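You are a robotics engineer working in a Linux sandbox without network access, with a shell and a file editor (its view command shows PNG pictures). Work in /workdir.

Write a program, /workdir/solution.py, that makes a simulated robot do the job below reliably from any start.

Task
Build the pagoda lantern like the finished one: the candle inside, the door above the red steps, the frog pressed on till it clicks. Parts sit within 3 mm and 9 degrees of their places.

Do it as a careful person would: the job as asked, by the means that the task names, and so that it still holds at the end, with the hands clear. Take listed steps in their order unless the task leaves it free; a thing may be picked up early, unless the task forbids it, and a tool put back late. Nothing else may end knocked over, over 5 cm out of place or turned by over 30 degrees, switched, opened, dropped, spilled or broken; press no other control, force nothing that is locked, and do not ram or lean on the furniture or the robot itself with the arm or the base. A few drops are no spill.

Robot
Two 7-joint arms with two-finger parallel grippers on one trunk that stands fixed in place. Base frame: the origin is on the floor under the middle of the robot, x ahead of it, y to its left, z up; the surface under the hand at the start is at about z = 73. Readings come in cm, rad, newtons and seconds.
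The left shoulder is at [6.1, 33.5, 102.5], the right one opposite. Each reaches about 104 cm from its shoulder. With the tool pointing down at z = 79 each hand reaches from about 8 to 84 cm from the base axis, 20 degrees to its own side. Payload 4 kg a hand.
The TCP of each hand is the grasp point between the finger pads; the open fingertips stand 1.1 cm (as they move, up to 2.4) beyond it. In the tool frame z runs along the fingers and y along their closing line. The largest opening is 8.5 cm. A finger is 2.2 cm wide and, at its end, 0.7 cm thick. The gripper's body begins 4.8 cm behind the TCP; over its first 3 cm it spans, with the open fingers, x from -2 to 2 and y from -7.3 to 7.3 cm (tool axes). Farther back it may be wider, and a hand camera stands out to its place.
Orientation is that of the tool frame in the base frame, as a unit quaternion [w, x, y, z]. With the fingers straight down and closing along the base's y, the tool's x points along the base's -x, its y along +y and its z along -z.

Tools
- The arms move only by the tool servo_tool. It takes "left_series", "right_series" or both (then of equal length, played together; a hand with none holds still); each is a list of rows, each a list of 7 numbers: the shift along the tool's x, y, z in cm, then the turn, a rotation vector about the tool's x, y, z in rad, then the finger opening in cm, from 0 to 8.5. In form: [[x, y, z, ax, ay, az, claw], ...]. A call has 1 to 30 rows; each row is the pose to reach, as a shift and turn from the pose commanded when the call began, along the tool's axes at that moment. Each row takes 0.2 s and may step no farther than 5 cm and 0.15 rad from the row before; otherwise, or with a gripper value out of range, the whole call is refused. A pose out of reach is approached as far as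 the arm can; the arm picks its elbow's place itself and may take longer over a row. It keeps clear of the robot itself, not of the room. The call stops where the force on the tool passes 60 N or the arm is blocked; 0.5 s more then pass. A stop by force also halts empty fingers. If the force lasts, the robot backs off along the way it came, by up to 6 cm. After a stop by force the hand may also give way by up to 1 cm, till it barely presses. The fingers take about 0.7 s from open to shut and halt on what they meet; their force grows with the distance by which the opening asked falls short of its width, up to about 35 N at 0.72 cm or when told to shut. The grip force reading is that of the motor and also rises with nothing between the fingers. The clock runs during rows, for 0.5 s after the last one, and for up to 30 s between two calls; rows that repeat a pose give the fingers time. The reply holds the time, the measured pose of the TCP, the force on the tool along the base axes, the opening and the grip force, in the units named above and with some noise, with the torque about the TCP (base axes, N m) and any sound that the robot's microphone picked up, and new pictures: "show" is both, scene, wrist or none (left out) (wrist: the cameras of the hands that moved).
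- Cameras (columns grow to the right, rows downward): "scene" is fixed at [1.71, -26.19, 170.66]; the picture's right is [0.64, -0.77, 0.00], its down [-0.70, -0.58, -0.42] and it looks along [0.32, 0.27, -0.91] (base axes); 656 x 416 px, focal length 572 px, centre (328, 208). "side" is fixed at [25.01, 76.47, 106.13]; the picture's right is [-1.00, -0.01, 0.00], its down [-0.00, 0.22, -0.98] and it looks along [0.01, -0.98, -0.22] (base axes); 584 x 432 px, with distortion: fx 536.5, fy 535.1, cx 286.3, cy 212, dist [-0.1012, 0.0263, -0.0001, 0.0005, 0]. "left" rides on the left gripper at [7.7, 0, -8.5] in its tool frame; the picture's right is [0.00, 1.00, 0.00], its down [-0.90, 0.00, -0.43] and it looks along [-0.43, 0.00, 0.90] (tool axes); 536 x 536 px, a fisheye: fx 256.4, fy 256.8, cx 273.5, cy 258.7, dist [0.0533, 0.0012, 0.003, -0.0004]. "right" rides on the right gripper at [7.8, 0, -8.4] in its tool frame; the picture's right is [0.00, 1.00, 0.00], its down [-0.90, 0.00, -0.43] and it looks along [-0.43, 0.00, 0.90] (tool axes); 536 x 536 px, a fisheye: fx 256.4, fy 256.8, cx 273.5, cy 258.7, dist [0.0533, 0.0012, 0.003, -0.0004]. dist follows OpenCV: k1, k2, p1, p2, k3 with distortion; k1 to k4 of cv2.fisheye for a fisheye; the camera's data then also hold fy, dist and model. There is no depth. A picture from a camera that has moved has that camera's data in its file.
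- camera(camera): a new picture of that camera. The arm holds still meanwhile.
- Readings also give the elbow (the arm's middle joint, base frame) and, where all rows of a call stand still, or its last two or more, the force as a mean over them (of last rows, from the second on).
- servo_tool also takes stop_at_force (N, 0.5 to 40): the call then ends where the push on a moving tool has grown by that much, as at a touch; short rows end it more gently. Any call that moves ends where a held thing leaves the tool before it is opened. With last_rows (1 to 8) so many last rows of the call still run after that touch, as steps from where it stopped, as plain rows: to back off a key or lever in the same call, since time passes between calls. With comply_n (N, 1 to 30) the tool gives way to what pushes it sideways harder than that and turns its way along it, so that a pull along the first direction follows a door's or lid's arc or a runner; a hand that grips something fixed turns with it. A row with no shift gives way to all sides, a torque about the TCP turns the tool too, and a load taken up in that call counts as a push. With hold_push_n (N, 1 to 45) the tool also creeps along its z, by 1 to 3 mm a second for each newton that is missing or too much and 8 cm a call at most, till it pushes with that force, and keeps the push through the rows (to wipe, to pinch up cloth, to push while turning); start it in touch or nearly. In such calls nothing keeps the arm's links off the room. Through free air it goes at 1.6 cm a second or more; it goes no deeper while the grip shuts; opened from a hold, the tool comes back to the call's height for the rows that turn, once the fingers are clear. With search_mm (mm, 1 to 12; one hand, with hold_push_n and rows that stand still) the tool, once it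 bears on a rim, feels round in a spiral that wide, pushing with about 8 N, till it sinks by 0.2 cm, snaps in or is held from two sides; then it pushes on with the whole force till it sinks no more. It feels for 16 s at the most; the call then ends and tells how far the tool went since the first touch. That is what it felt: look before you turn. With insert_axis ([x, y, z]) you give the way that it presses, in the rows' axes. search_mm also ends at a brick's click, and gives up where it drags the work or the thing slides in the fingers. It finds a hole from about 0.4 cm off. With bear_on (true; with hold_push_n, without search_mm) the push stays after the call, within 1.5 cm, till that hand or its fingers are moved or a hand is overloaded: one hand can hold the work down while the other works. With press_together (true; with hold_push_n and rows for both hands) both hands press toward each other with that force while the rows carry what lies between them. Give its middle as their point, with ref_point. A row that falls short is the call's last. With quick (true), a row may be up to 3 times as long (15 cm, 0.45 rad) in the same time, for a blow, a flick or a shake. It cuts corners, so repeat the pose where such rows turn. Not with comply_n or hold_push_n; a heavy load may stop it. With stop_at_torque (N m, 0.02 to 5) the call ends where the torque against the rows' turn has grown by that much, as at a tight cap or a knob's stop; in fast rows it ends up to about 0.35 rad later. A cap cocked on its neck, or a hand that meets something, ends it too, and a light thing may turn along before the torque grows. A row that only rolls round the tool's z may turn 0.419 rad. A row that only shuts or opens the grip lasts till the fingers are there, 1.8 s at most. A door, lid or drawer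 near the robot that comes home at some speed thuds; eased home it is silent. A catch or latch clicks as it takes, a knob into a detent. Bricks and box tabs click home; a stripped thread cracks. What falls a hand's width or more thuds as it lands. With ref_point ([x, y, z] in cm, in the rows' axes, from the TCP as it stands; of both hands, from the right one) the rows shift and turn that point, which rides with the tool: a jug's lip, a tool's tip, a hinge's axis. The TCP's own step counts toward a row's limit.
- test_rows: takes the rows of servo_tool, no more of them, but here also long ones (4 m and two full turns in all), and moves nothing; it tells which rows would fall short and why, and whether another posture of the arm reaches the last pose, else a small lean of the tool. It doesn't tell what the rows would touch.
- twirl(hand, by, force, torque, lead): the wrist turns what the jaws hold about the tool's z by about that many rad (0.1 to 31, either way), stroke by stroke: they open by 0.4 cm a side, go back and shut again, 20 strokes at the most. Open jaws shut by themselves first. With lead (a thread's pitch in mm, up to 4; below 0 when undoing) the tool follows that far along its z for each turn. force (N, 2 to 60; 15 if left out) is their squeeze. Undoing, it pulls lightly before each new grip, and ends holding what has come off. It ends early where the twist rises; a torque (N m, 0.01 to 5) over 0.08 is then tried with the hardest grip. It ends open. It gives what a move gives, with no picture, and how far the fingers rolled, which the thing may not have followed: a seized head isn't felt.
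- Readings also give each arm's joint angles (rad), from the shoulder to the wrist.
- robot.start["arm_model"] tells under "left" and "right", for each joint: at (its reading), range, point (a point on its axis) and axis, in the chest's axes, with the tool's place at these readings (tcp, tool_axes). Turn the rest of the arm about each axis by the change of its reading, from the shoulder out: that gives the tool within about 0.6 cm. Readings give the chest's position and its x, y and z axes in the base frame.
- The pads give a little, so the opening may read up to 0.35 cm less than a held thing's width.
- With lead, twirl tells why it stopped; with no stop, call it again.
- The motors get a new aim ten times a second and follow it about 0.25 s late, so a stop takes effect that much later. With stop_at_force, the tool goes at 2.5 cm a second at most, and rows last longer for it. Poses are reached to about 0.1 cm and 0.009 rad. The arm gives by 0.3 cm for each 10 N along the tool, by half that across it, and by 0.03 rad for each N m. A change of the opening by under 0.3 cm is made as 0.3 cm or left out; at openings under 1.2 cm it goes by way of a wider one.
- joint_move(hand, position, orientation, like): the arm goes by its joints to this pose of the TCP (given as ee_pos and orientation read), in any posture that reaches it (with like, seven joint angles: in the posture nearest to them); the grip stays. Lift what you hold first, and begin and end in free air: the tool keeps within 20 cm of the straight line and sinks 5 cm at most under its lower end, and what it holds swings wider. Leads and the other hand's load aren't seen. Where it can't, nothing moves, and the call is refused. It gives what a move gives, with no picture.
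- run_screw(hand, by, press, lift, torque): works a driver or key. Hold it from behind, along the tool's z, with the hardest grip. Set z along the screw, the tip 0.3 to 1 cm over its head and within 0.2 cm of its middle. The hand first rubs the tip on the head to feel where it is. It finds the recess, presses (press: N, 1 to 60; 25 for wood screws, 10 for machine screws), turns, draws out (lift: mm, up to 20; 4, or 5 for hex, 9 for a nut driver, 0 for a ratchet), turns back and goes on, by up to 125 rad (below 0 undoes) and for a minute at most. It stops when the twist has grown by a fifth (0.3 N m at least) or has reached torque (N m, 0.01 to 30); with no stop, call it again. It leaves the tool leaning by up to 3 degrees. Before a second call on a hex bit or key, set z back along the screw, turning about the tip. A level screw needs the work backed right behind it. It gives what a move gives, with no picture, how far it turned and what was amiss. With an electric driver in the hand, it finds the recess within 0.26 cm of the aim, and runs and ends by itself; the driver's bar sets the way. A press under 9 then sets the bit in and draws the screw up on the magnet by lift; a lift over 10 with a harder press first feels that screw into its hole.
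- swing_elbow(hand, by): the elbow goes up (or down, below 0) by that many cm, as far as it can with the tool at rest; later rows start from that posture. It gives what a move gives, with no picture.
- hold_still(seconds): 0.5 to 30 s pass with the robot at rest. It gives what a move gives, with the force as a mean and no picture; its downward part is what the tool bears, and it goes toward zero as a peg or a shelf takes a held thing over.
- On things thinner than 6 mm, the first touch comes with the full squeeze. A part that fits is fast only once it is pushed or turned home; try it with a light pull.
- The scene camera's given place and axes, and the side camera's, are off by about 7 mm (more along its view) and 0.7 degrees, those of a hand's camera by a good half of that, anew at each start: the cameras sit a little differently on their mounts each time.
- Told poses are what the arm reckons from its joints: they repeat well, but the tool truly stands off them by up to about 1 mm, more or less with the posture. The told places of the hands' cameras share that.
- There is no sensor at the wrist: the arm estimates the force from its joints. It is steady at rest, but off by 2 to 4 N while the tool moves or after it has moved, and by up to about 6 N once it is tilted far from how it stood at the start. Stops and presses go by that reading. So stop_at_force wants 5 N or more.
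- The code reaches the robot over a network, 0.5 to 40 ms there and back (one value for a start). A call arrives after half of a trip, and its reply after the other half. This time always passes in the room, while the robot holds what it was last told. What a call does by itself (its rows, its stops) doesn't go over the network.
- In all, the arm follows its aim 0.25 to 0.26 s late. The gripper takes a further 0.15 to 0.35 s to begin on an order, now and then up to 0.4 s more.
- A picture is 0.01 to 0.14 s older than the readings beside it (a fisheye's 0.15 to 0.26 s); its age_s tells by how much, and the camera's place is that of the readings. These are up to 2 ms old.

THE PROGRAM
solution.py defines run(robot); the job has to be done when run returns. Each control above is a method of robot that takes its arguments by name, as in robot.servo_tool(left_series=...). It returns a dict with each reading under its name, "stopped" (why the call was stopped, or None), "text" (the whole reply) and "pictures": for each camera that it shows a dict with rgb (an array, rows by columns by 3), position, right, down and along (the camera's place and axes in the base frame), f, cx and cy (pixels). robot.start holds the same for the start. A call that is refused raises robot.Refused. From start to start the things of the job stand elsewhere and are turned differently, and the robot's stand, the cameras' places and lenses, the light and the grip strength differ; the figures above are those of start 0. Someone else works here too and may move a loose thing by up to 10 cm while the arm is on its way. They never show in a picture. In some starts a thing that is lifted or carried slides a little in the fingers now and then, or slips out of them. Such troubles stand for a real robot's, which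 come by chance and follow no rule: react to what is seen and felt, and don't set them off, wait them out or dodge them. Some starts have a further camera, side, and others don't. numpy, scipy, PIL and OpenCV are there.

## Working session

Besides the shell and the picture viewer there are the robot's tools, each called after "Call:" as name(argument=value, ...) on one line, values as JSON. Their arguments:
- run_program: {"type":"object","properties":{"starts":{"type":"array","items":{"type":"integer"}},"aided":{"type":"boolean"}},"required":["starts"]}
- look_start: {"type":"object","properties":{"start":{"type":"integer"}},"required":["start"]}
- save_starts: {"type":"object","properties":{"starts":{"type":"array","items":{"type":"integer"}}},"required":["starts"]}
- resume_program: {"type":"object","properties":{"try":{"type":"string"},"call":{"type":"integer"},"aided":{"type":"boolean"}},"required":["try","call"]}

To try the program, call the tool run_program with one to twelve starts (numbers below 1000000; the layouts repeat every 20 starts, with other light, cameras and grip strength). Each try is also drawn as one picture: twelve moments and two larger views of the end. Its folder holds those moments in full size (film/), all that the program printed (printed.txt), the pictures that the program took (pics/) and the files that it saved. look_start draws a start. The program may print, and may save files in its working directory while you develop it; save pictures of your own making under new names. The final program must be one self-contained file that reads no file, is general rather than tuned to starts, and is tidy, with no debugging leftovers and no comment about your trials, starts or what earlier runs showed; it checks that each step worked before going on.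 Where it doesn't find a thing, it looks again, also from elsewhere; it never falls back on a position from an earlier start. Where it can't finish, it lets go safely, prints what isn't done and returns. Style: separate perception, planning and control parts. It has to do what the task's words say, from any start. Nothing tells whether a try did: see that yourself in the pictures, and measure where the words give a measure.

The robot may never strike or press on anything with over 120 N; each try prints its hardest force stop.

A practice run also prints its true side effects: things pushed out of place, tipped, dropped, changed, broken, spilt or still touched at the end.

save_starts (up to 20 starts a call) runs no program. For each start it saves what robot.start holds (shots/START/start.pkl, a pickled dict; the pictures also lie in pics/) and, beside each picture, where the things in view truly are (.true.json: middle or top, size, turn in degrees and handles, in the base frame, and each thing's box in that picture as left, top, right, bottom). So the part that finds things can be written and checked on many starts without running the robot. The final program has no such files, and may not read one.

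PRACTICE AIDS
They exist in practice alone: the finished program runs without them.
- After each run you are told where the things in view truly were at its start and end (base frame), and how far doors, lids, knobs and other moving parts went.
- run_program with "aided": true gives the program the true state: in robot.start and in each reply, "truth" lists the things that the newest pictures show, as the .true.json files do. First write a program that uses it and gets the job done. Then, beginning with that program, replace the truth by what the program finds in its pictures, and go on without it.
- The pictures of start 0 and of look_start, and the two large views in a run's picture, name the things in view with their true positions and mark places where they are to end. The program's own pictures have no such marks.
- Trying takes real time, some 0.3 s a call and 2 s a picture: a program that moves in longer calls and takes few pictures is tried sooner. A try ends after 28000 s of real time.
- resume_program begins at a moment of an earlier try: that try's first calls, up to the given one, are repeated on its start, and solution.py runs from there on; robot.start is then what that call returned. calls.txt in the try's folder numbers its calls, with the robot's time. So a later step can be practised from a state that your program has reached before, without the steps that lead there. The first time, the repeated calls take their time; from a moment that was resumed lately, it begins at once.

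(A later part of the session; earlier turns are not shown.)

```bash
cd /workdir && cat src/d_world.py src/f_control.py
```

```text
# ---------------------------------------------------------------------------------- perception: the scene

CONVINCING = 0.35           # the agreement from which a part counts as seen
PLAIN_DOOR = 0.6            # the margin from which the door's side counts as known


class Scene:
    """What is known of the table and the things on it. The tower is the plinth and what is built on it."""

    def __init__(self):
        self.table = self.sample = self.tower = self.base = None
        self.built = 1
        self.loose = {}
        self.trusted = None         # where parts were known to stand upright
        self.hints = {}             # where parts that weren't found may be
        self.clutter = np.zeros((0, 3))

    def things(self, without=None):
        """Shapes and poses of all known things but one loose part."""
        fixed = [(lantern(len(KINDS)), self.sample), (lantern(self.built), self.tower)]
        loose = [(kind.shape, place) for kind, place in self.loose.items() if kind is not without]
        return [(shape, place) for shape, place in fixed if place is not None] + loose

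    def missing(self):
        return [PLINTH] * (self.tower is None) + [kind for kind in KINDS[self.built:] if kind not in self.loose]

    def is_doubtful(self, kind):
        """Whether a part may have fallen over: it is no longer where it was known to stand."""
        return not (kind in self.trusted and kind in self.loose and stands(self.loose[kind])
                    and np.linalg.norm((self.loose[kind] - self.trusted[kind])[:3, 3]) < 0.8)

    def seat_of(self, kind):
        return self.tower @ pose(UP * kind.level)

    def plumb(self):
        """A shift, within the play of the pegs, that brings the tower's top back toward the plinth's axis."""
        drift = self.base - self.tower[:3, 3]
        return drift * 0.08 / max(np.linalg.norm(drift), 0.08) * (np.linalg.norm(drift) < 0.5)

    def survey(self, views):
        """Finds everything anew in pictures that together cover the table."""
        self.table = find_table(views) or self.table
        if self.table is None:
            return
        evidence = Evidence(views, self.table)
        self.sample = self._find_stack(evidence, len(KINDS), self.sample)
        towers = (self._find_stack(evidence, count, self.tower) for count in range(self.built, 0, -1))
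        self.tower, self.loose = next((tower for tower in towers if tower is not None), None), {}
        evidence = Evidence(views, self.table, self.things(), wary=True)
        kinds = sorted(KINDS[self.built:], key=lambda each: -each.shape.radius)
        for kind in kinds:
            if kind in (self.trusted or ()):
                self._claim(evidence, kind, evidence.climb(kind.shape, self.trusted[kind], 0.3, 0))
        for kind in kinds:
            if kind not in self.loose:
                self._find_loose(evidence, kind)
        while self.tower is not None and self.built > 1 and self._has_fallen(evidence, KINDS[self.built - 1]):
            self.built -= 1
        self._find_clutter(evidence)

    def _find_stack(self, evidence, count, before):
        """Finds a stack of so many parts, where it stood before or anywhere."""
        shape = lantern(count)
        for near in ([] if before is None else [before[:3, 3]]) + [None]:
            place, _ = fit(shape, evidence.search(shape, np.eye(3), QUARTER, near, 5), evidence, ON_TABLE, (4, 3))
            place = face_steps(place, evidence)
            if evidence.agreement(shape, place)[0] > CONVINCING:
                evidence.claim(shape, place)
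                return place
        return None

    def _claim(self, evidence, kind, place):
        """Takes a part to be at about this place, if the evidence bears that out."""
        place = fit_on_table(kind, place, evidence, (4, 3))
        agreed, seen = evidence.agreement(kind.shape, place)
        if agreed > CONVINCING and seen > 0.25:
            self.loose[kind] = place
            evidence.claim(kind.shape, place)
        return kind in self.loose

    def _find_loose(self, evidence, kind):
        """Looks for a part, standing or lying, in what is unexplained. True where it is there."""
        places = []
        for rest in (np.eye(3), *kind.rotations(kind.lying)):
            places.append(evidence.search(kind.shape, rest, 2 * np.pi if tilt_of(rest) else kind.outline_turn))
            if self._claim(evidence, kind, places[-1]):
                return True
        likeliest = max(places, key=partial(evidence.credit, kind.shape))
        self.hints[kind] = [likeliest] if evidence.credit(kind.shape, likeliest) > 0 else []
        return False

    def _has_fallen(self, evidence, kind):
        """Whether a part that was built in is missing from its seat and lies on the table."""
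        at_seat = Evidence(evidence.views, self.table, wary=True).agreement(kind.shape, self.seat_of(kind))[0]
        return at_seat < CONVINCING and self._find_loose(evidence, kind)

    def _find_clutter(self, evidence):
        """Marks where the table is covered by something else, such as a tray or a cloth."""
        places = grid(*(np.arange(low + 1, high - 1, 0.5) for low, high in zip(self.table.low, self.table.high)), TABLE)
        covered = bare = 0
        for view, free in zip(evidence.views, evidence.free):
            pixels = view.project(places)
            wood = view.sample(cv2.blur(view.chances[[WOOD, DARK]].sum(0), (3, 3)), pixels) > 0.3
            seen = view.sample(free.astype(np.float32), pixels) > 0.9
            covered, bare = covered + (seen & ~wood), bare + (seen & wood)
        self.clutter = places[ndimage.binary_opening((covered > 0) & (bare == 0), iterations=1)]

    def _evidence_for(self, kind, views):
        evidence = Evidence(views, self.table, self.things(without=kind))
        if self.is_doubtful(kind):
            evidence.reveal(kind.shape)
        return evidence

    def _accept(self, kind, place, evidence, least_seen):
        agreed, seen = evidence.agreement(kind.shape, place)
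        if agreed < CONVINCING or seen < least_seen:
            return False
        self.loose[kind] = place
        if stands(place):
            self.trusted[kind] = place
        return True

    def examine(self, kind, views, reach):
        """Finds how a loose part lies, from near views of several sides. False where they don't show it."""
        evidence = self._evidence_for(kind, views)
        place = fit_freely(kind, apply(self.loose[kind], kind.shape.centre), reach, evidence)
        return self._accept(kind, face_wick(place, evidence) if kind is CANDLE else place, evidence, 0.2)

    def refine(self, kind, views):
        """Brings a loose part's pose up to date from near by. False where it isn't there any more."""
        evidence, place = self._evidence_for(kind, views), self.loose[kind]
        if not stands(place):
            place, _ = fit(kind.shape, place, evidence, np.array([0.2, 0.2, 0.03, 0.01, 0.01, 0.03]), (4, 3))
            return self._accept(kind, place, evidence, 0) or evidence.agreement(kind.shape, place)[1] < 0.2
        place = evidence.climb(kind.shape, place, 0.4, 0 if kind.round else 0.15)
        return self._accept(kind, fit_on_table(kind, place, evidence), evidence, 0.4)

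    def refine_tower(self, view, in_front=()):
        """Brings the tower's pose up to date from near by. False where it isn't there any more."""
        shape = lantern(self.built)
        others = [thing for thing in self.things() if thing[0] is not shape]
        evidence = Evidence([view], self.table, [*others, *in_front])
        place, _ = fit(shape, self.tower, evidence, np.array([0.4, 0.4, 0.1, 0, 0, 0.03]))
        if evidence.agreement(shape, place)[0] < CONVINCING:
            return False
        self.tower = upright([*place[:2, 3], TABLE], yaw_of(place))
        if self.built == 1:
            self.base = self.tower[:3, 3]
        return True

    def face(self, kind, views):
        """Turns the pose of the chamber or the frog to where these near views show its front. False where they don't."""
        evidence = Evidence(views, self.table, self.things(without=kind))
        if kind is FROG:
            self.loose[kind] = face_frog(self.loose[kind], evidence)
            return True
        self.loose[kind], margin = face_door(self.loose[kind], evidence)
        return margin > PLAIN_DOOR

    def top_sits(self, view):
        """Whether a near view shows the tower's topmost part in its seat."""
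        if not self.refine_tower(view):
            return False
        kind, evidence = KINDS[self.built - 1], Evidence([view], self.table)
        seat = self.seat_of(kind)
        place, _ = fit(kind.shape, seat, evidence, np.array([0.2, 0.2, 0.2, 0.03, 0.03, 0 if kind.round else 0.03]))
        off = np.linalg.inv(seat) @ place
        return evidence.agreement(kind.shape, place)[0] > 0.25 and np.linalg.norm(off[:3, 3]) < 0.45 and tilt_of(off) < 0.08

    def shows(self, kind, view):
        """False where a near view shows a loose part's place without it."""
        agreed, seen = self._evidence_for(kind, [view]).agreement(kind.shape, self.loose[kind])
        return agreed > 0.2 or seen < 0.2

    def has_changed(self, view):
        """Whether a view plainly shows the place of a known thing without it."""
        things = self.things()
        for shape, place in things:
            if place is not self.sample and np.linalg.norm(place[:3, 3] - view.eye) < 45:
                others = [thing for thing in things if thing[1] is not place]
                agreed, seen = Evidence([view], self.table, others).agreement(shape, place)
                if seen > 0.7 and agreed < -0.2:
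                    return True
        return False


class Hold:
    """Where a part sits in the fingers: its pose in the tool frame, kept up to date by the hand's camera.

    Parts with a rich pattern are followed by that, the others by their edges.
    """

    def __init__(self, kind, width, place, view, table):
        """Begins with a view of the part in the shut fingers, while it is still at about that place."""
        self.kind, self.width, self.table = kind, width, table
        self.pose = np.linalg.inv(view.tool) @ place
        if stands(place):
            self._watch(place, view)

    def _watch(self, place, view):
        kind = self.kind
        square = 0 if kind.round else wrap(stance_of(view.tool)[3] - yaw_of(place), QUARTER)
        slack = np.array([0.15, 0.15, 0, 0, 0, 0 if kind.round else 0.01])
        place, _ = fit(kind.shape, place @ upright((0, 0, 0), square), Evidence([view], self.table), slack, (5, 4, 3))
        self.first = self.pose = self.seen = np.linalg.inv(view.tool) @ place
        if kind in (COLUMN, FLOOR, FROG):
            self.marks, self.pattern = self._marks(view, place)
            self.locate = self._follow_pattern
        else:
            self.locate = self._follow_edges
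        self.first_seen = self.seen = np.linalg.inv(view.tool) @ self.locate(view)[0]

    def _marks(self, view, place):
        """Points of the part's visible surface, in its own frame, and the pattern on them."""
        inside = view.cover([apply(place, points) for _, points in self.kind.shape.pieces], 0) & view.clear
        pixels = view.pixels()[::2, ::2][ndimage.binary_erosion(inside, iterations=5)[::2, ::2]]
        eye, rays = apply(np.linalg.inv(place), view.eye), view.local_rays(pixels) @ view.axes.T @ place[:3, :3]
        lengths = self.kind.shape.cast(eye, rays)[0]
        met = np.isfinite(lengths)
        return eye + rays[met] * lengths[met, None], view.sample(view.pattern, pixels[None, met])[0]

    def _follow_pattern(self, view):
        posed = partial(swayed, view.tool @ self.first, upright(view.tool[:3, 3], stance_of(view.tool)[3]))

        def misfit(change):
            pattern = view.sample(view.pattern, view.project(apply(posed(change), self.marks))[None])[0]
            return unit(pattern.ravel()) - unit(self.pattern.ravel())

        turns = np.arange(-0.24, 0.25, 0.08) if self.kind.round else (0,)
        tries = [np.array([x, 0, z, 0, 0, yaw]) for x in np.arange(-0.3, 0.31, 0.1) for z in np.arange(-1.3, 0.81, 0.1) for yaw in turns]
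        change = min(tries, key=lambda each: np.linalg.norm(misfit(each)))
        slack = np.array([0.15, 0.03, 0.5, 0.003, 0.03, 0.1 if self.kind.round else 0.005])
        for _ in range(10):
            slopes = np.column_stack([(misfit(change + step) - misfit(change - step)) / (2 * step.sum())
                                      for step in np.diag([0.02] * 3 + [0.01] * 3)])
            change -= np.linalg.solve(500 * slopes.T @ slopes + np.diag(slack ** -2), 500 * slopes.T @ misfit(change) + change / slack ** 2)
        return posed(change), 1 - misfit(change) @ misfit(change) / 2

    def _follow_edges(self, view):
        shape, evidence, expected = self.kind.shape, Evidence([view], self.table), view.tool @ self.seen
        pivot, slack = upright(view.tool[:3, 3], stance_of(view.tool)[3]), np.array([0.12, 0.03, 0.5, 0.003, 0.03, 0.005])
        slides = 0.35 * np.array([0, 1, -1, -2, -3, -4, -5, -6])
        fits = [fit(shape, shifted(expected, UP * slide), evidence, slack, (6, 4, 3), expected, pivot) for slide in slides]
        place = max(fits, key=lambda entry: entry[1] * (1.15 if entry is fits[0] else 1))[0]
        return place, evidence.agreement(shape, place)[0]

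    def update(self, view):
        """Takes in how the part has slid since it was gripped. False where it isn't to be made out."""
        place, likeness = self.locate(view)
        if likeness > CONVINCING:
            self.seen = np.linalg.inv(view.tool) @ place
            self.pose = self.seen @ np.linalg.inv(self.first_seen) @ self.first
        return likeness > CONVINCING

    def stance_for(self, place):
        """The stance that brings the part to a place."""
        stance = stance_of(place @ np.linalg.inv(self.pose))
        stance[:3] += place[:3, 3] - (tool_pose(stance) @ self.pose)[:3, 3]
        return stance
# ---------------------------------------------------------------------------------- control

class Setback(Exception):
    """A step didn't go as planned."""


class Shortfall(Setback):
    """The arm didn't get as far as it was told."""


class Arm:
    """One arm with its gripper and its camera. Both arms keep the same readings up to date."""

    def __init__(self, robot, name, readings):
        self.robot, self.name, self.readings = robot, name, readings
        self.side = 1 if name == 'left' else -1
        self.model = Kinematics(readings['arm_model'][name], pose(readings['chest position'], np.array(readings['chest axes']).T))
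        self.home, self.parking = np.array([42, 8 * self.side, HIGH]), np.array([30, 50 * self.side, HIGH])
        self.aim, self.opening = self.tool(), 8.5       # what the arm was last told
        self.mounts, self.mount_error, self.calibrated = [], np.zeros(6), False
        self.snapped = False                            # whether a snap was heard, and no pop since

    def read(self, name):
        return np.array(self.readings[f'{self.name}_{name}'], float)

    def tool(self):
        return pose(self.read('ee_pos'), Rotation.from_quat(np.roll(self.read('orientation'), -1)).as_matrix())

    def stance(self, near_yaw=0.0):
        return stance_of(self.tool(), near_yaw)

    def joints(self):
        return self.read('joint angles')

    def push(self):
        return self.read('ft_force')[2]

    def look(self):
        picture = self.robot.camera(camera=self.name)['pictures'][self.name]
        self.mounts.append(np.linalg.inv(self.tool()) @ camera_pose(picture))
        tool = camera_pose(picture) @ np.linalg.inv(squared(np.mean(self.mounts, axis=0)))
        return View(picture, self.mount_error, tool, float(np.clip(self.read('grip_width'), 0, 8.5)))

    def _call(self, control, aim, **arguments):
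        """Runs one control that should end at the pose aim. True where it ended at the touch that was asked for."""
        try:
            reply = control(**arguments)
        except self.robot.Refused as refusal:
            raise Setback(f'the {self.name} arm refused: {refusal}') from refusal
        self.readings.update(reply)
        heard = str(reply.get('heard', ''))
        if 'snap' in heard or 'pop' in heard:
            self.snapped = heard.rfind('snap') > heard.rfind('pop')
        tool = self.tool()
        if reply['stopped']:
            self.aim = tool
        elif self.push() > 5:
            self.aim = aim
        else:
            self.aim = squared(0.65 * aim + 0.35 * tool) if np.linalg.norm((aim - tool)[:3, 3]) < 0.5 else tool
        if reply['stopped'] and 'as was asked' not in reply['stopped']:
            raise Setback(reply['stopped'])
        return bool(reply['stopped'])

    def grip(self, opening):
        """Drives the fingers to an opening and tells where they halted."""
        self.opening = float(np.clip(opening, 0, 8.5))
        self._call(self.robot.servo_tool, self.aim, **{f'{self.name}_series': [[0, 0, 0, 0, 0, 0, self.opening]]})
        return float(self.read('grip_width'))

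    def _rows(self, waypoints):
        """Takes as many poses off the list as fit into one call; returns them as moves from the present aim."""
        moves, reached = [np.eye(4)], self.aim
        while waypoints and len(moves) <= 20 and np.linalg.norm(turn_vector(moves[-1])) < 1.5:
            step = np.linalg.inv(reached) @ waypoints[0]
            share = 1 / max(np.linalg.norm(step[:3, 3]) / 4.5, np.linalg.norm(turn_vector(step)) / 0.135, 1)
            reached = waypoints.pop(0) if share == 1 else reached @ pose(share * step[:3, 3], turn(share * turn_vector(step)))
            moves.append(np.linalg.inv(self.aim) @ reached)
        return moves[1:]

    def follow(self, legs, step=3.5, touch=None):
        """Moves along legs of stances, so many cm a row. True where a touch of that force ended the move."""
        waypoints = [tool_pose(stance) for leg in legs if np.ptp(leg, axis=0).max() > 0.01
                     for stance in (*resample(leg, step, 0.13)[1:], leg[-1])]
        options = {} if touch is None else {'stop_at_force': touch}
        while waypoints:
            moves = self._rows(waypoints)
            rows, aim = [[*move[:3, 3].tolist(), *turn_vector(move).tolist(), self.opening] for move in moves], self.aim @ moves[-1]
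            if self._call(self.robot.servo_tool, aim, **{f'{self.name}_series': rows}, **options):
                return True
            gap = np.linalg.inv(aim) @ self.tool()
            if self.push() < 12 and (np.linalg.norm(gap[:3, 3]) > 1.5 or np.linalg.norm(turn_vector(gap)) > 0.2):
                raise Shortfall(f'the {self.name} arm falls short of its aim')
        return False

    def move(self, goal, step=3.5, touch=None):
        """Moves straight to a stance near by. True where a touch ended the move."""
        return self.follow([np.array([stance_of(self.aim, goal[3]), goal])], step, touch)

    def feel(self, goal, step, force=6):
        """Moves straight toward a stance. True where something is in the way: it stops the hand twice at one place."""
        stops = []
        while self.move(goal, step, force + min(len(stops), 3)):
            stops.append(self.stance()[:3])
            if len(stops) > 6 or (len(stops) > 1 and np.linalg.norm(stops[-1] - stops[-2]) < 0.12):
                return True
        return False

    def settle(self, goal):
        """Moves to a stance near by and corrects till it is there exactly."""
        for _ in range(3):
            self.move(goal, 1.5)
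            gap = self.stance(goal[3]) - goal
            if np.linalg.norm(gap[:3]) < 0.08 and np.linalg.norm(gap[3:]) < 0.015:
                return
        if np.linalg.norm(gap[:3]) > 0.3 or np.linalg.norm(gap[3:]) > 0.04:
            raise Shortfall(f'the {self.name} arm falls short of its aim')

    def press(self, force, give):
        """Bears down in small steps till something snaps, the force is reached or the hand sinks by more than give.

        Then eases off to a light push.
        """
        start = self.stance()
        for depth in np.arange(0.25, 6, 0.25):
            self.move(raised(start, -depth), 0.125)
            if self.snapped or self.push() > force or start[2] - self.stance()[2] > give:
                break
        self.move(raised(self.stance(), -0.3), 0.5)

    def rise(self, by):
        """Moves straight up as far as the arm can, but no higher than needed to clear everything."""
        stance = self.stance()
        room = min(HIGH, self.model.ceiling(stance)) - stance[2]
        if room > 1:
            with suppress(Shortfall):
                self.move(raised(stance, min(by, room)))

    def withdraw(self, position):
        """Goes high over everything to a position, turning with the arm so as to spare the wrist."""
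        start = self.stance()
        yaw = start[3] + self.model.bearing(position) - self.model.bearing(start)
        self.follow(overhead(self.model, start, np.array([*position, yaw, 0])))

    def park(self):
        if np.linalg.norm(self.stance()[:3] - self.parking) > 5:
            self.withdraw(self.parking)

    def travel(self, trip):
        """Makes a trip with the empty hand."""
        if trip.posture is not None:
            self.withdraw(self.home + 8 * UP)
            above = tool_pose(raised(trip.home, 8))
            self._call(self.robot.joint_move, above, hand=self.name, position=above[:3, 3].tolist(), like=trip.posture.tolist(),
                       orientation=np.roll(Rotation.from_matrix(above[:3, :3]).as_quat(), 1).tolist())
            self.move(trip.home)
        self.follow(trip.legs)
```

```bash
cd /workdir && cat src/e_plan.py
```

```text
# ---------------------------------------------------------------------------------- planning
# A stance is a pose of the tool with its closing line level: x, y, z, yaw and pitch. At yaw 0 the
# camera is on the robot's side of the hand; a pitch below 0 points the fingers away from the camera.

HIGH = TABLE + 37           # the hand clears a finished lantern at this height
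LOOK = 6.0                  # the hand looks at a part from this far above the grip
ARRIVE = 4.0                # a part comes in this far above its seat
PUSH = 6                    # a part that can't be taken is pushed this far at a time
HANDY = np.array([42, -6])  # where both hands work with ease


def tool_pose(stance):
    return pose(stance[:3], turn(UP * stance[3]) @ np.diag([-1.0, 1, -1]) @ turn([0, stance[4], 0]))


def stance_of(tool, near_yaw=0.0):
    yaw = np.arctan2(-tool[0, 1], tool[1, 1])
    return np.array([*tool[:3, 3], near_yaw + wrap(yaw - near_yaw), np.arctan2(tool[2, 0], -tool[2, 2])])


def raised(stance, by):
    return stance + [0, 0, by, 0, 0]


def resample(stances, step, swing):
    """The same path in even steps of at most that length and angle."""
    stances = np.asarray(stances, float)
    moves = np.diff(stances, axis=0)
    effort = np.maximum(np.linalg.norm(moves[:, :3], axis=1) / step, np.linalg.norm(moves[:, 3:], axis=1) / swing)
    along = np.r_[0, np.cumsum(effort + 1e-9)]
    marks = np.linspace(0, along[-1], int(np.ceil(along[-1])) + 1)
    return np.column_stack([np.interp(marks, along, column) for column in stances.T])


class Kinematics:
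    """Foresees the joint angles of one arm, which follows a path with the least joint motion."""
    LENGTH = 71.5           # from the shoulder to the wrist
    MARGINS = np.array([0.15, 0.15, 0.15, 0.15, 0.15, 0.1, 0.25])
    POSTURES = np.array([[-0.15, 0.53, -0.8, 1.34, 0.37, 1.42, 0], [0.25, 0.4, 0, 1.5, 0, 1.3, 0], [0.6, 0.5, 0.8, 1.45, -0.4, 1.4, 0]])

    def __init__(self, model, chest):
        self.reference, self.limits = np.array(model['at']), np.array(model['range'])
        self.points, self.axes = apply(chest, np.array(model['point'])), unit(np.array(model['axis']) @ chest[:3, :3].T)
        self.tool = chest @ pose(model['tcp'], Rotation.from_matrix(np.array(model['tool_axes']).T).as_matrix())
        self.shoulder, self.wrist = self.points[1], apply(np.linalg.inv(self.tool), self.points[5])

    def forward(self, joints):
        """The tool's pose, and each joint's place and axis."""
        motion, points, axes = np.eye(4), [], []
        for point, axis, angle in zip(self.points, self.axes, joints - self.reference):
            points.append(apply(motion, point))
            axes.append(motion[:3, :3] @ axis)
            rotation = cv2.Rodrigues(axis * angle)[0]
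            motion = motion @ pose(point - rotation @ point, rotation)
        return motion @ self.tool, np.array(points), np.array(axes)

    def solve(self, joints, target, rounds):
        for _ in range(rounds):
            tool, points, axes = self.forward(joints)
            gap = np.r_[(target - tool)[:3, 3] / 100, turn_vector(target @ np.linalg.inv(tool))]
            jacobian = np.vstack([np.cross(axes, tool[:3, 3] - points).T / 100, axes.T])
            step = jacobian.T @ np.linalg.solve(jacobian @ jacobian.T + 1e-4 * np.eye(6), gap)
            joints = joints + step / max(1, np.abs(step).max() / 0.5)
        return joints

    def bearing(self, position):
        return np.arctan2(position[1] - self.shoulder[1], position[0] - self.shoulder[0])

    def ceiling(self, stance):
        """How high the TCP can go from a stance."""
        wrist = apply(tool_pose(stance), self.wrist) - self.shoulder
        return stance[2] - wrist[2] + np.sqrt(max(self.LENGTH ** 2 - wrist[:2] @ wrist[:2], 0))

    def reaches(self, stance):
        """Whether the arm gets to a stance, clear of the trunk, and can leave it upward."""
        wrist = apply(tool_pose(stance), self.wrist)
        return 28 < np.linalg.norm(wrist - self.shoulder) < self.LENGTH and wrist[0] > 12 and self.ceiling(stance) > TABLE + 24

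    def postures(self, stance):
        """Joint angles for a stance with the elbow out, up and in."""
        for seed in self.POSTURES:
            yaw = stance_of(self.forward(seed)[0])[3]
            joints = self.solve(seed, tool_pose([*stance[:3], yaw, stance[4]]), 8)
            joints[6] = wrap(joints[6] + np.sign(self.forward(joints)[2][6, 2]) * (stance[3] - yaw))
            yield self.solve(joints, tool_pose(stance), 4)

    def trace(self, joints, stances, ground=None):
        """The joint angles at the path's end; None where it nears a limit or brings the elbow or the forearm low."""
        low = np.minimum(self.limits[:, 0] + self.MARGINS, joints - 0.02)
        high = np.maximum(self.limits[:, 1] - self.MARGINS, joints + 0.02)
        for stance in resample(stances, 4, 0.25)[1:]:
            before, joints = joints, self.solve(joints, tool_pose(stance), 2)
            tool, points, _ = self.forward(joints)
            if (np.any((joints < low) | (joints > high)) or np.abs(joints - before).max() > 0.6 or joints[5] < 0.15
                    or np.linalg.norm(tool[:3, 3] - stance[:3]) > 0.5 or points[3, 2] < TABLE + 36):
                return None
            forearm = np.linspace(points[5], points[3], 12)
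            if ground is not None and np.any(ground.heights[ground.cells(forearm)] > forearm[:, 2] - 4.5):
                return None
        return joints


@cache
def hand_points(opening):
    """Points all over the gripper, its camera and the wrist, in the tool frame."""
    tip, gap = fingertip(opening), opening / 2
    parts = [box((-2, 2), (-4.3, 4.3), (-4.8, -10)), box((-5.3, -3), (-2, 2), (-8.2, -12.5)),
             box((3, 10.1), (-1.3, 1.3), (-8.3, -11.8)), box((0, 8.1), (-4.6, 4.6), (-13.8, -16.5)),
             block(-16, -10, 3.9, 3.9), block(-36, -16, 4.8, 4.8)]
    links = [np.vstack([box((-1.5, 1.5), (side * gap, side * (gap + 3.3)), (tip - 4.1,)),
                        box((-2, 2), (0, side * (5.4 + 0.3 * gap)), (-6.5, -9.5))]) for side in (-1, 1)]
    fingers = [np.vstack([box((-1.1, 1.1), (side * gap, side * (gap + 0.75)), (tip,)),
                          box((-1.3, 1.3), (side * gap, side * (gap + 1.5)), (tip - 3.9,))]) for side in (-1, 1)]
    return np.vstack([outer_points(Shape([(DARK, points) for points in group], spacing))
                      for group, spacing in ((parts, 4.0), (links, 2.0), (fingers, 1.2))])


def outer_points(shape, step=1.2):
    """A thin cloud of points on a shape's edges and faces."""
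    along = np.concatenate([np.linspace(*edge, 2 + int(np.linalg.norm(edge[1] - edge[0]) / step)) for edge in shape.edges])
    points = np.vstack([shape.corners, along, shape.skin[0]])
    return points[np.unique(np.round(points / (0.55 * max(shape.spacing, step))), axis=0, return_index=True)[1]]


@cache
def part_points(kind):
    return outer_points(kind.shape)


class Ground:
    """A height map of the table, the things on it and the wall, grown by a margin."""
    CELL, CORNER, SIZE = 0.25, np.array([0.0, -80.0]), (440, 640)

    def __init__(self, scene, without, margin):
        self.heights = np.full(self.SIZE, TABLE, np.float32)
        self.heights[self.cells(scene.clutter)] = TABLE + 3
        for shape, place in scene.things(without):
            for _, points in shape.pieces:
                points, mask = apply(place, points), np.zeros(self.SIZE, np.uint8)
                cv2.fillConvexPoly(mask, cv2.convexHull(np.column_stack(self.cells(points)[::-1]).astype(np.int32)), 1)
                if place is scene.sample:
                    mask = cv2.dilate(mask, np.ones((5, 5)))
                self.heights[mask > 0] = np.maximum(self.heights[mask > 0], points[:, 2].max())
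        size = 2 * round(margin / self.CELL) + 1
        self.heights = cv2.dilate(self.heights, cv2.getStructuringElement(cv2.MORPH_ELLIPSE, (size, size)))
        self.heights[int((scene.table.high[0] - self.CORNER[0]) / self.CELL):] = np.inf

    def cells(self, points):
        index = np.rint((points[..., :2] - self.CORNER) / self.CELL).astype(int)
        return index[..., 0].clip(0, self.SIZE[0] - 1), index[..., 1].clip(0, self.SIZE[1] - 1)

    def lowest(self, body, stance):
        """How low the TCP may go at a stance before these points of the tool frame touch."""
        points = apply(tool_pose([*stance[:2], 0, *stance[3:]]), body)
        return (self.heights[self.cells(points)] - points[:, 2]).max()


def route(ground, body, start, goal, clearance, vias):
    """A path from start to goal that stays low but clear: its legs up, across and down. None where there's none."""
    options = [[start, goal]] + [[start, [*via, 0, *start[3:]], [*via, 0, *goal[3:]], goal] for via in vias]
    best, least = None, np.inf
    for corners in options:
        path = resample(np.array(corners) * [1, 1, 0, 1, 1], 1.2, 0.12)
        if 8 * len(path) > least:
            continue
        needed = np.array([max(ground.lowest(body, stance) + clearance, min(start[2], goal[2])) for stance in path])
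        needed[[0, -1]] = np.maximum(needed[[0, -1]], [start[2], goal[2]])
        steps = np.arange(len(path))
        path[:, 2] = (needed - 2.0 * np.maximum(np.abs(steps[:, None] - steps) - 1, 0)).max(1)
        cost = (path[:, 2] - TABLE + 2).sum()
        if cost < least and path[:, 2].max() < HIGH + 5:
            best, least = [np.array([start, path[0]]), path, np.array([path[-1], goal])], cost
    return best


@dataclass
class Trip:
    """The way of an empty hand to a stance; posture and home are set where the arm has to re-form first."""
    legs: list
    joints: np.ndarray
    posture: np.ndarray = None
    home: np.ndarray = None


def overhead(model, start, goal):
    """The legs of a way that passes over everything, as high as the arm reaches."""
    across = resample([raised(stance, max(HIGH - stance[2], 0)) for stance in (start, goal)], 3, 0.12)
    across[:, 2] = [min(stance[2], max(model.ceiling(stance), min(start[2], goal[2]))) for stance in across]
    return [np.array([start, across[0]]), across, np.array([across[-1], goal])]


def trips(arm, goal, find_legs, ground=None):
    """The trips to a stance that the arm's joints allow, first those that begin in its present posture."""
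    start = arm.stance()
    direct = start[3] + wrap(goal[3] - start[3])
    starts = [(None, start, yaw) for yaw in (direct, direct - 2 * np.pi * np.sign(direct - start[3]))]
    yaw = goal[3] + arm.model.bearing(arm.home) - arm.model.bearing(goal)
    homes = [np.array([*arm.home, yaw + extra, 0]) for extra in (-0.8 * arm.side, 0.8 * arm.side)]
    postures = ((joints, home, goal[3]) for home in homes for joints in arm.model.postures(home) if abs(joints[6]) < 2.8)
    for posture, begin, yaw in itertools.chain(starts, postures):
        legs = find_legs(begin, np.array([*goal[:3], yaw, goal[4]]))
        joints = legs and arm.model.trace(arm.joints() if posture is None else posture, np.vstack(legs), ground)
        if joints is not None:
            yield Trip(legs, joints, posture, begin)


@dataclass(eq=False)
class Grasp:
    """One way of taking a part."""
    pose: np.ndarray        # of the tool, in the part's frame
    stance: np.ndarray
    width: float
    opening: float
    cost: float


@dataclass
class Transfer:
    """How a part is taken and where it goes."""
    arm: 'Arm'
    trip: Trip
    grasp: Grasp
    target: np.ndarray      # the part's pose at the end
    way: np.ndarray         # the stances that take it across


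def grasp_pose(side, pitch, level, width, depth):
    """The tool's pose in a part's frame, with the fingertips that deep beyond a point of the part's axis."""
    return tool_pose([0, 0, level, side, pitch]) @ pose(UP * (depth - fingertip(width)))


def upright_grasps(kind):
    """Grasps of a standing part, as (cost, pose, width); the lowest corner of the fingertips is at its grip height."""
    depth = 0.3 if kind in (LARGE_ROOF, SMALL_ROOF) else 0.7
    steepest = 25 if kind in (LARGE_ROOF, SMALL_ROOF, FROG) else 40
    for side in np.arange(0, 2 * np.pi - 0.01, np.pi / 6 if kind.round else QUARTER):
        askew = abs(wrap(side, QUARTER)) * (kind is FROG)       # square to the roof, the fingertips pass its neck
        for pitch in np.radians([each for each in (0, -8, 8, -16, 16, -24, 24, -32, 32, -40) if abs(each) <= steepest]):
            for higher in (0, 0.9) if kind in (FLOOR, STOREY) else (0,):
                level = kind.grip + higher + depth * np.cos(pitch) + 1.1 * abs(np.sin(pitch))
                cost = 12 * abs(pitch) + 3 * max(pitch, 0) + 12 * askew + 10 * higher
                yield cost, grasp_pose(side, pitch, level, kind.width, depth), kind.width


def lying_grasps(kind, place):
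    """Grasps of a part that lies or leans, as (cost, pose, width). They close along the line about which it has tipped."""
    first = np.arctan2(place[2, 1], place[2, 0]) if kind.round else 0
    for side in first + np.arange(4) * QUARTER:
        straight = place @ tool_pose([0, 0, 0, side, 0])
        if abs(straight[2, 1]) < 0.4:
            for (level, width), depth, pitch in itertools.product(kind.handles, (0.7, 0.0), np.radians(np.arange(-40, 61, 10))):
                grasp = grasp_pose(side, pitch - stance_of(straight)[4], level, width, depth)
                yield 3 * pitch ** 2 + 10 * abs(straight[2, 1]) - 3 * depth, grasp, width


class Planner:
    """Finds collision-free ways for the hands in the scene as it is known now."""

    def __init__(self, scene, moving=None):
        self.scene, self.kind = scene, moving
        self.near, self.around = Ground(scene, moving, 0.25), Ground(scene, moving, 1.0)
        self.everything, self.wide = Ground(scene, None, 1.0), Ground(scene, moving, 5.0)

    def vias(self, start, goal):
        low, high = self.scene.table.low, self.scene.table.high
        middle = (start[:2] + goal[:2]) / 2
        spots = [middle + offset for offset in ((0, 0), (-8, 0), (-16, 0), (0, -10), (0, 10))]
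        spots += [end[:2] + offset for end in (start, goal) for offset in ((-12, 0), (-8, -12), (-8, 12))]
        return np.clip(spots, low + 8, high - 12)

    def trips(self, arm, goal):
        """Ways for an empty hand to a stance near the table, the simplest first."""
        body = hand_points(8.5)
        clearance = np.clip(goal[2] - self.everything.lowest(body, goal), 4, 7.5)
        return trips(arm, goal, lambda begin, end: route(self.everything, body, begin, end, clearance, self.vias(begin, end)), self.wide)

    def allows(self, arm, stance):
        return arm.model.reaches(stance) and self.everything.lowest(hand_points(8.5), stance) < stance[2] - 1.5

    def visit(self, arm, goal):
        """A way to a stance from which to look; None where there's none."""
        return next(self.trips(arm, goal), None) if self.allows(arm, goal) else None

    def way_upright(self, arm):
        """The legs that bring a leaning, empty hand upright near by, within the joints' margins where that can be."""
        start, ways = arm.stance(), []
        for shift in sorted(box((0, -8, -16, 8), (0, -8, 8), (0,)), key=np.linalg.norm):
            if legs := route(self.everything, hand_points(8.5), start, np.array([*start[:3] + shift, start[3], 0]), 4, []):
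                ways.append(legs[:2])
        easy = (legs for legs in ways if arm.model.trace(arm.joints(), np.vstack(legs)) is not None)
        return next(itertools.chain(easy, ways), [])

    def calibration_stances(self, arm):
        """Stances round one open spot of the table, from which the arm's camera sees it from all sides."""
        table, wanted = self.scene.table, np.array([42, 12 * arm.side, TABLE])
        spots = grid(*(np.arange(low + 10, high - 14, 3) for low, high in zip(table.low, table.high)), TABLE).reshape(-1, 3)
        ways = np.array([(0, 26, 0), (0, 13, 0.35), (0, 15, -0.35), (1, 13, 0), (2, 13, 0), (1, 19, 0)])
        for spot in sorted(spots, key=lambda each: np.linalg.norm(each - wanted)):
            stances = [np.array([*(spot + UP * height), quarters * QUARTER * arm.side, pitch]) for quarters, height, pitch in ways]
            if all(self.allows(arm, stance) for stance in stances):
                return stances
        return []

    def lookouts(self, arm, place, ways):
        """Stances that look at a thing from all sides, as (cost, stance). A way is a height, a standoff and a pitch."""
        easiest = arm.model.bearing(place[:3, 3]) + 0.4 * arm.side
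        for (rank, (height, standoff, pitch)), k in itertools.product(enumerate(ways), range(8)):
            yaw = yaw_of(place) + (k + 1) * np.pi / 4
            for aside in (0, -3, 3, -6, 6):
                stance = np.array([*apply(upright(place[:3, 3], yaw), np.array([-standoff, aside, height])), yaw, pitch])
                if self.allows(arm, stance):
                    yield 2 * rank + 1.5 * (k % 2) + 1.5 * abs(aside) + abs(wrap(yaw - easiest)), stance
                    break

    def carry(self, hold, width, start, goal):
        """The legs of a way for the hand with the moving part in it."""
        body = np.vstack([hand_points(width), apply(hold, part_points(self.kind))])
        return route(self.around, body, start, goal, 1.8, self.vias(start, goal))

    def grasps(self):
        """The grasps of the moving part that leave room for the hand, each with the widest opening that fits."""
        kind, place = self.kind, self.scene.loose[self.kind]
        upward = tilt_of(place) < 0.1
        for cost, grasp, width in upright_grasps(kind) if upward else lying_grasps(kind, place):
            stance = stance_of(place @ grasp)
            for spare in (1.8, 1.3, 0.9):
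                opening = min(round(width + spare, 2), 8.5)
                if self.near.lowest(hand_points(opening), stance) < stance[2] - 0.1:
                    if upward or kind.shape.depth(apply(grasp, hand_points(opening))).min() > 0:
                        yield Grasp(grasp, stance, width, opening, cost + 3 * (1.8 - spare))
                    break

    def drops(self, arm, grasp, targets):
        """The stances in which an arm can leave the part at one of the targets, as (cost, target, stance)."""
        released = hand_points(min(round(grasp.width + 1.2, 2), 8.5))
        for cost, target in targets:
            drop = stance_of(target @ grasp.pose, grasp.stance[3])
            peg = 1.2 * (np.linalg.norm((target - self.scene.tower)[:2, 3]) < 1)
            if arm.model.reaches(drop) and arm.model.reaches(raised(drop, LOOK)) and self.near.lowest(released, drop) < drop[2] + peg:
                sweep = drop[3] - grasp.stance[3]
                for each in (sweep, sweep - np.copysign(2 * np.pi, sweep)):
                    yield cost + 1.2 * abs(each), target, np.array([*drop[:3], grasp.stance[3] + each, drop[4]])

    def transfer(self, arms, targets, shunned):
        """The best way to bring the moving part to a target; None where there's none.

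        arms holds (cost, arm); targets gives the (cost, pose) for a grasp; shunned lists the (arm, stance) of failed grasps.
        """
        options = []
        for grasp, (arm_cost, arm) in itertools.product(self.grasps(), arms):
            stance = grasp.stance
            if arm.model.reaches(stance) and arm.model.reaches(raised(stance, LOOK)):
                failed = sum(arm is other and abs(wrap(stance[3] - tried[3])) < 0.4 for other, tried in shunned)
                cost = grasp.cost + arm_cost + 4 * failed + 0.3 * abs(wrap(stance[3] - arm.model.bearing(stance) - 0.6 * arm.side))
                options += [(cost + extra, arm, grasp, target, drop) for extra, target, drop in self.drops(arm, grasp, targets(self, grasp))]
        arrivals = cache(lambda arm, grasp: list(self.trips(arm, raised(grasp.stance, LOOK))))
        options = (option for option in sorted(options, key=lambda option: option[0]) if arrivals(*option[1:3]))
        for _, arm, grasp, target, drop in itertools.islice(options, 150):
            legs = self.carry(np.linalg.inv(grasp.pose), grasp.width, grasp.stance, raised(drop, ARRIVE))
            for trip in arrivals(arm, grasp) if legs else ():
                path = np.vstack([raised(grasp.stance, LOOK), *legs, drop, raised(drop, LOOK)])
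                if arm.model.trace(trip.joints, path, self.wide) is not None:
                    return Transfer(arm, trip, grasp, target, legs[1])
        return None

    def way_aside(self, arm, hold):
        """The legs and the target that get rid of a held part, even if it hangs lower than is known; None where there are none."""
        grasp = Grasp(np.linalg.inv(hold.pose), arm.stance(), hold.width, hold.width, 0)
        hanging = np.linalg.inv(arm.tool()) @ shifted(arm.tool() @ hold.pose, -3 * UP)
        for _, target, drop in sorted(self.drops(arm, grasp, self.free_places(grasp)), key=lambda option: option[0])[:60]:
            legs = self.carry(hanging, hold.width, grasp.stance, raised(drop, ARRIVE + 1))
            if legs and arm.model.trace(arm.joints(), np.vstack([*legs, drop]), self.wide) is not None:
                return legs, target
        return None

    def over_frog(self, arms):
        """An arm, its way to above the frog on the tower and its grasp of it, in the frog's frame; None where there are none."""
        options = []
        for (arm_cost, arm), (cost, grasp, _) in itertools.product(arms, upright_grasps(FROG)):
            above = raised(stance_of(self.scene.seat_of(FROG) @ grasp), LOOK + 1)
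            options.append((arm_cost + cost + 0.5 * abs(wrap(above[3] - arm.stance()[3])), arm, grasp, above))
        for _, arm, grasp, above in sorted(options, key=lambda option: option[0]):
            if trip := self.visit(arm, above):
                return arm, trip, grasp
        return None

    def seats(self, grasp):
        """The poses in which the moving part may sit on the tower, as (cost, pose)."""
        yaws = np.arange(0, 2 * np.pi - 0.01, self.kind.symmetry or np.pi / 6)
        return [(0, self.scene.seat_of(self.kind) @ upright((0, 0, 0), yaw)) for yaw in yaws]

    def free_places(self, grasp):
        """Poses on open spots in which a grasp can leave the part upright, or as nearly so as it can, as (cost, pose)."""
        lean = stance_of(grasp.pose)[4]
        for pitch in {np.clip(lean, *limits) for limits in ((-0.7, 1.05), (-0.5, 0.8))}:
            if abs(lean - pitch) < max(0.55, abs(wrap(lean - grasp.stance[4])) - 1.1):
                for (cost, spot), yaw in itertools.product(self.free_spots, grasp.stance[3] + np.arange(6) * np.pi / 3):
                    rotation = tool_pose([0, 0, 0, yaw, pitch])[:3, :3] @ grasp.pose[:3, :3].T
                    yield cost + 12 * abs(lean - pitch) + 3 * pitch ** 2, self.kind.shape.resting(rotation, spot)

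    def free_places_as_it_lies(self, grasp):
        """Poses on open spots that leave the moving part tilted as it is, as (cost, pose)."""
        place = self.scene.loose[self.kind]
        return [(cost, self.kind.shape.resting(turn(UP * yaw) @ place[:3, :3], spot))
                for cost, spot in self.free_spots for yaw in np.arange(6) * np.pi / 3]

    @cached_property
    def free_spots(self):
        """Places on the table with room for the moving part and the hand round it, as (cost, position)."""
        room = ndimage.distance_transform_edt(self.everything.heights <= TABLE) * Ground.CELL
        table = self.scene.table
        spots = grid(*(np.arange(low + 7, high - 9, 1.5) for low, high in zip(table.low, table.high)), TABLE).reshape(-1, 3)
        spare = room[self.near.cells(spots)] - np.linalg.norm(self.kind.shape.corners[:, :2], axis=1).max()
        costs = 0.12 * np.linalg.norm(spots[:, :2] - HANDY, axis=1) - np.minimum(spare, 5)
        costs += 0.5 * np.maximum(0, 18 - np.linalg.norm(spots - self.scene.sample[:3, 3], axis=1))
        costs[spare < 0.5] = np.inf
        chosen = []
        while len(chosen) < 5 and np.isfinite(costs.min()):
            chosen.append((costs.min(), spots[costs.argmin()]))
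            costs[np.linalg.norm(spots - chosen[-1][1], axis=1) < 7] = np.inf
        return chosen

    def outlets(self, points):
        """The directions in which a push brings a part, given by its points, well into the open, as (cost, direction)."""
        def crowding(spot):
            towers = sum(max(0, 17 - np.linalg.norm((spot - place[:3, 3])[:2])) for place in (self.scene.tower, self.scene.sample))
            return towers + max(0, 9 - self.scene.table.inset(spot)) + 0.3 * np.linalg.norm(spot[:2] - HANDY)

        for heading in np.arange(16) * np.pi / 8:
            ahead = turn(UP * heading)[:, 0]
            blocked = [np.mean(self.near.heights[self.near.cells(points + far * ahead)] > points[:, 2] + 0.3) for far in range(PUSH + 1)]
            change = crowding(points.mean(0) + PUSH * ahead) - crowding(points.mean(0))
            if change < -1 and max(blocked) < blocked[0] + 0.03 and blocked[-1] < 0.03:
                yield change, ahead

    def push(self, arms):
        """An arm, its way, and the two stances between which its shut fingertips push the moving part into the open."""
        points, body = apply(self.scene.loose[self.kind], part_points(self.kind)), hand_points(0)
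        middle, ground, options = points.mean(0), Ground(self.scene, None, 0.25), []
        leans = itertools.product(np.arange(12) * np.pi / 6, (0, -0.35, 0.35, -0.7, 0.7))
        for (cost, ahead), (yaw, pitch), gap in itertools.product(self.outlets(points), leans, (1.5, 3)):
            tips = tool_pose([0, 0, 0, yaw, pitch])[:3, 2] * fingertip(0)
            behind = middle - tips - ahead * (((middle - points) @ ahead).max() + gap)
            way = np.array([[*(behind + far * ahead)[:2], 0, yaw, pitch] for far in np.linspace(0, gap + PUSH - 1, 6)])
            way[:, 2] = max(ground.lowest(body, way[0]), *(self.near.lowest(body, stance) for stance in way)) + 0.4
            if way[0, 2] + tips[2] < max(middle[2], TABLE + 1.3):
                options += [(cost + arm_cost + 4 * abs(pitch) + gap, arm, way[[0, -1]]) for arm_cost, arm in arms
                            if arm.model.reaches(way[0]) and arm.model.reaches(way[-1])]
        for _, arm, (start, goal) in sorted(options, key=lambda option: option[0])[:80]:
            for trip in self.trips(arm, raised(start, LOOK)):
                if arm.model.trace(trip.joints, [raised(start, LOOK), start, goal, raised(goal, LOOK)], self.wide) is not None:
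                    return arm, trip, start, goal
        return None
```

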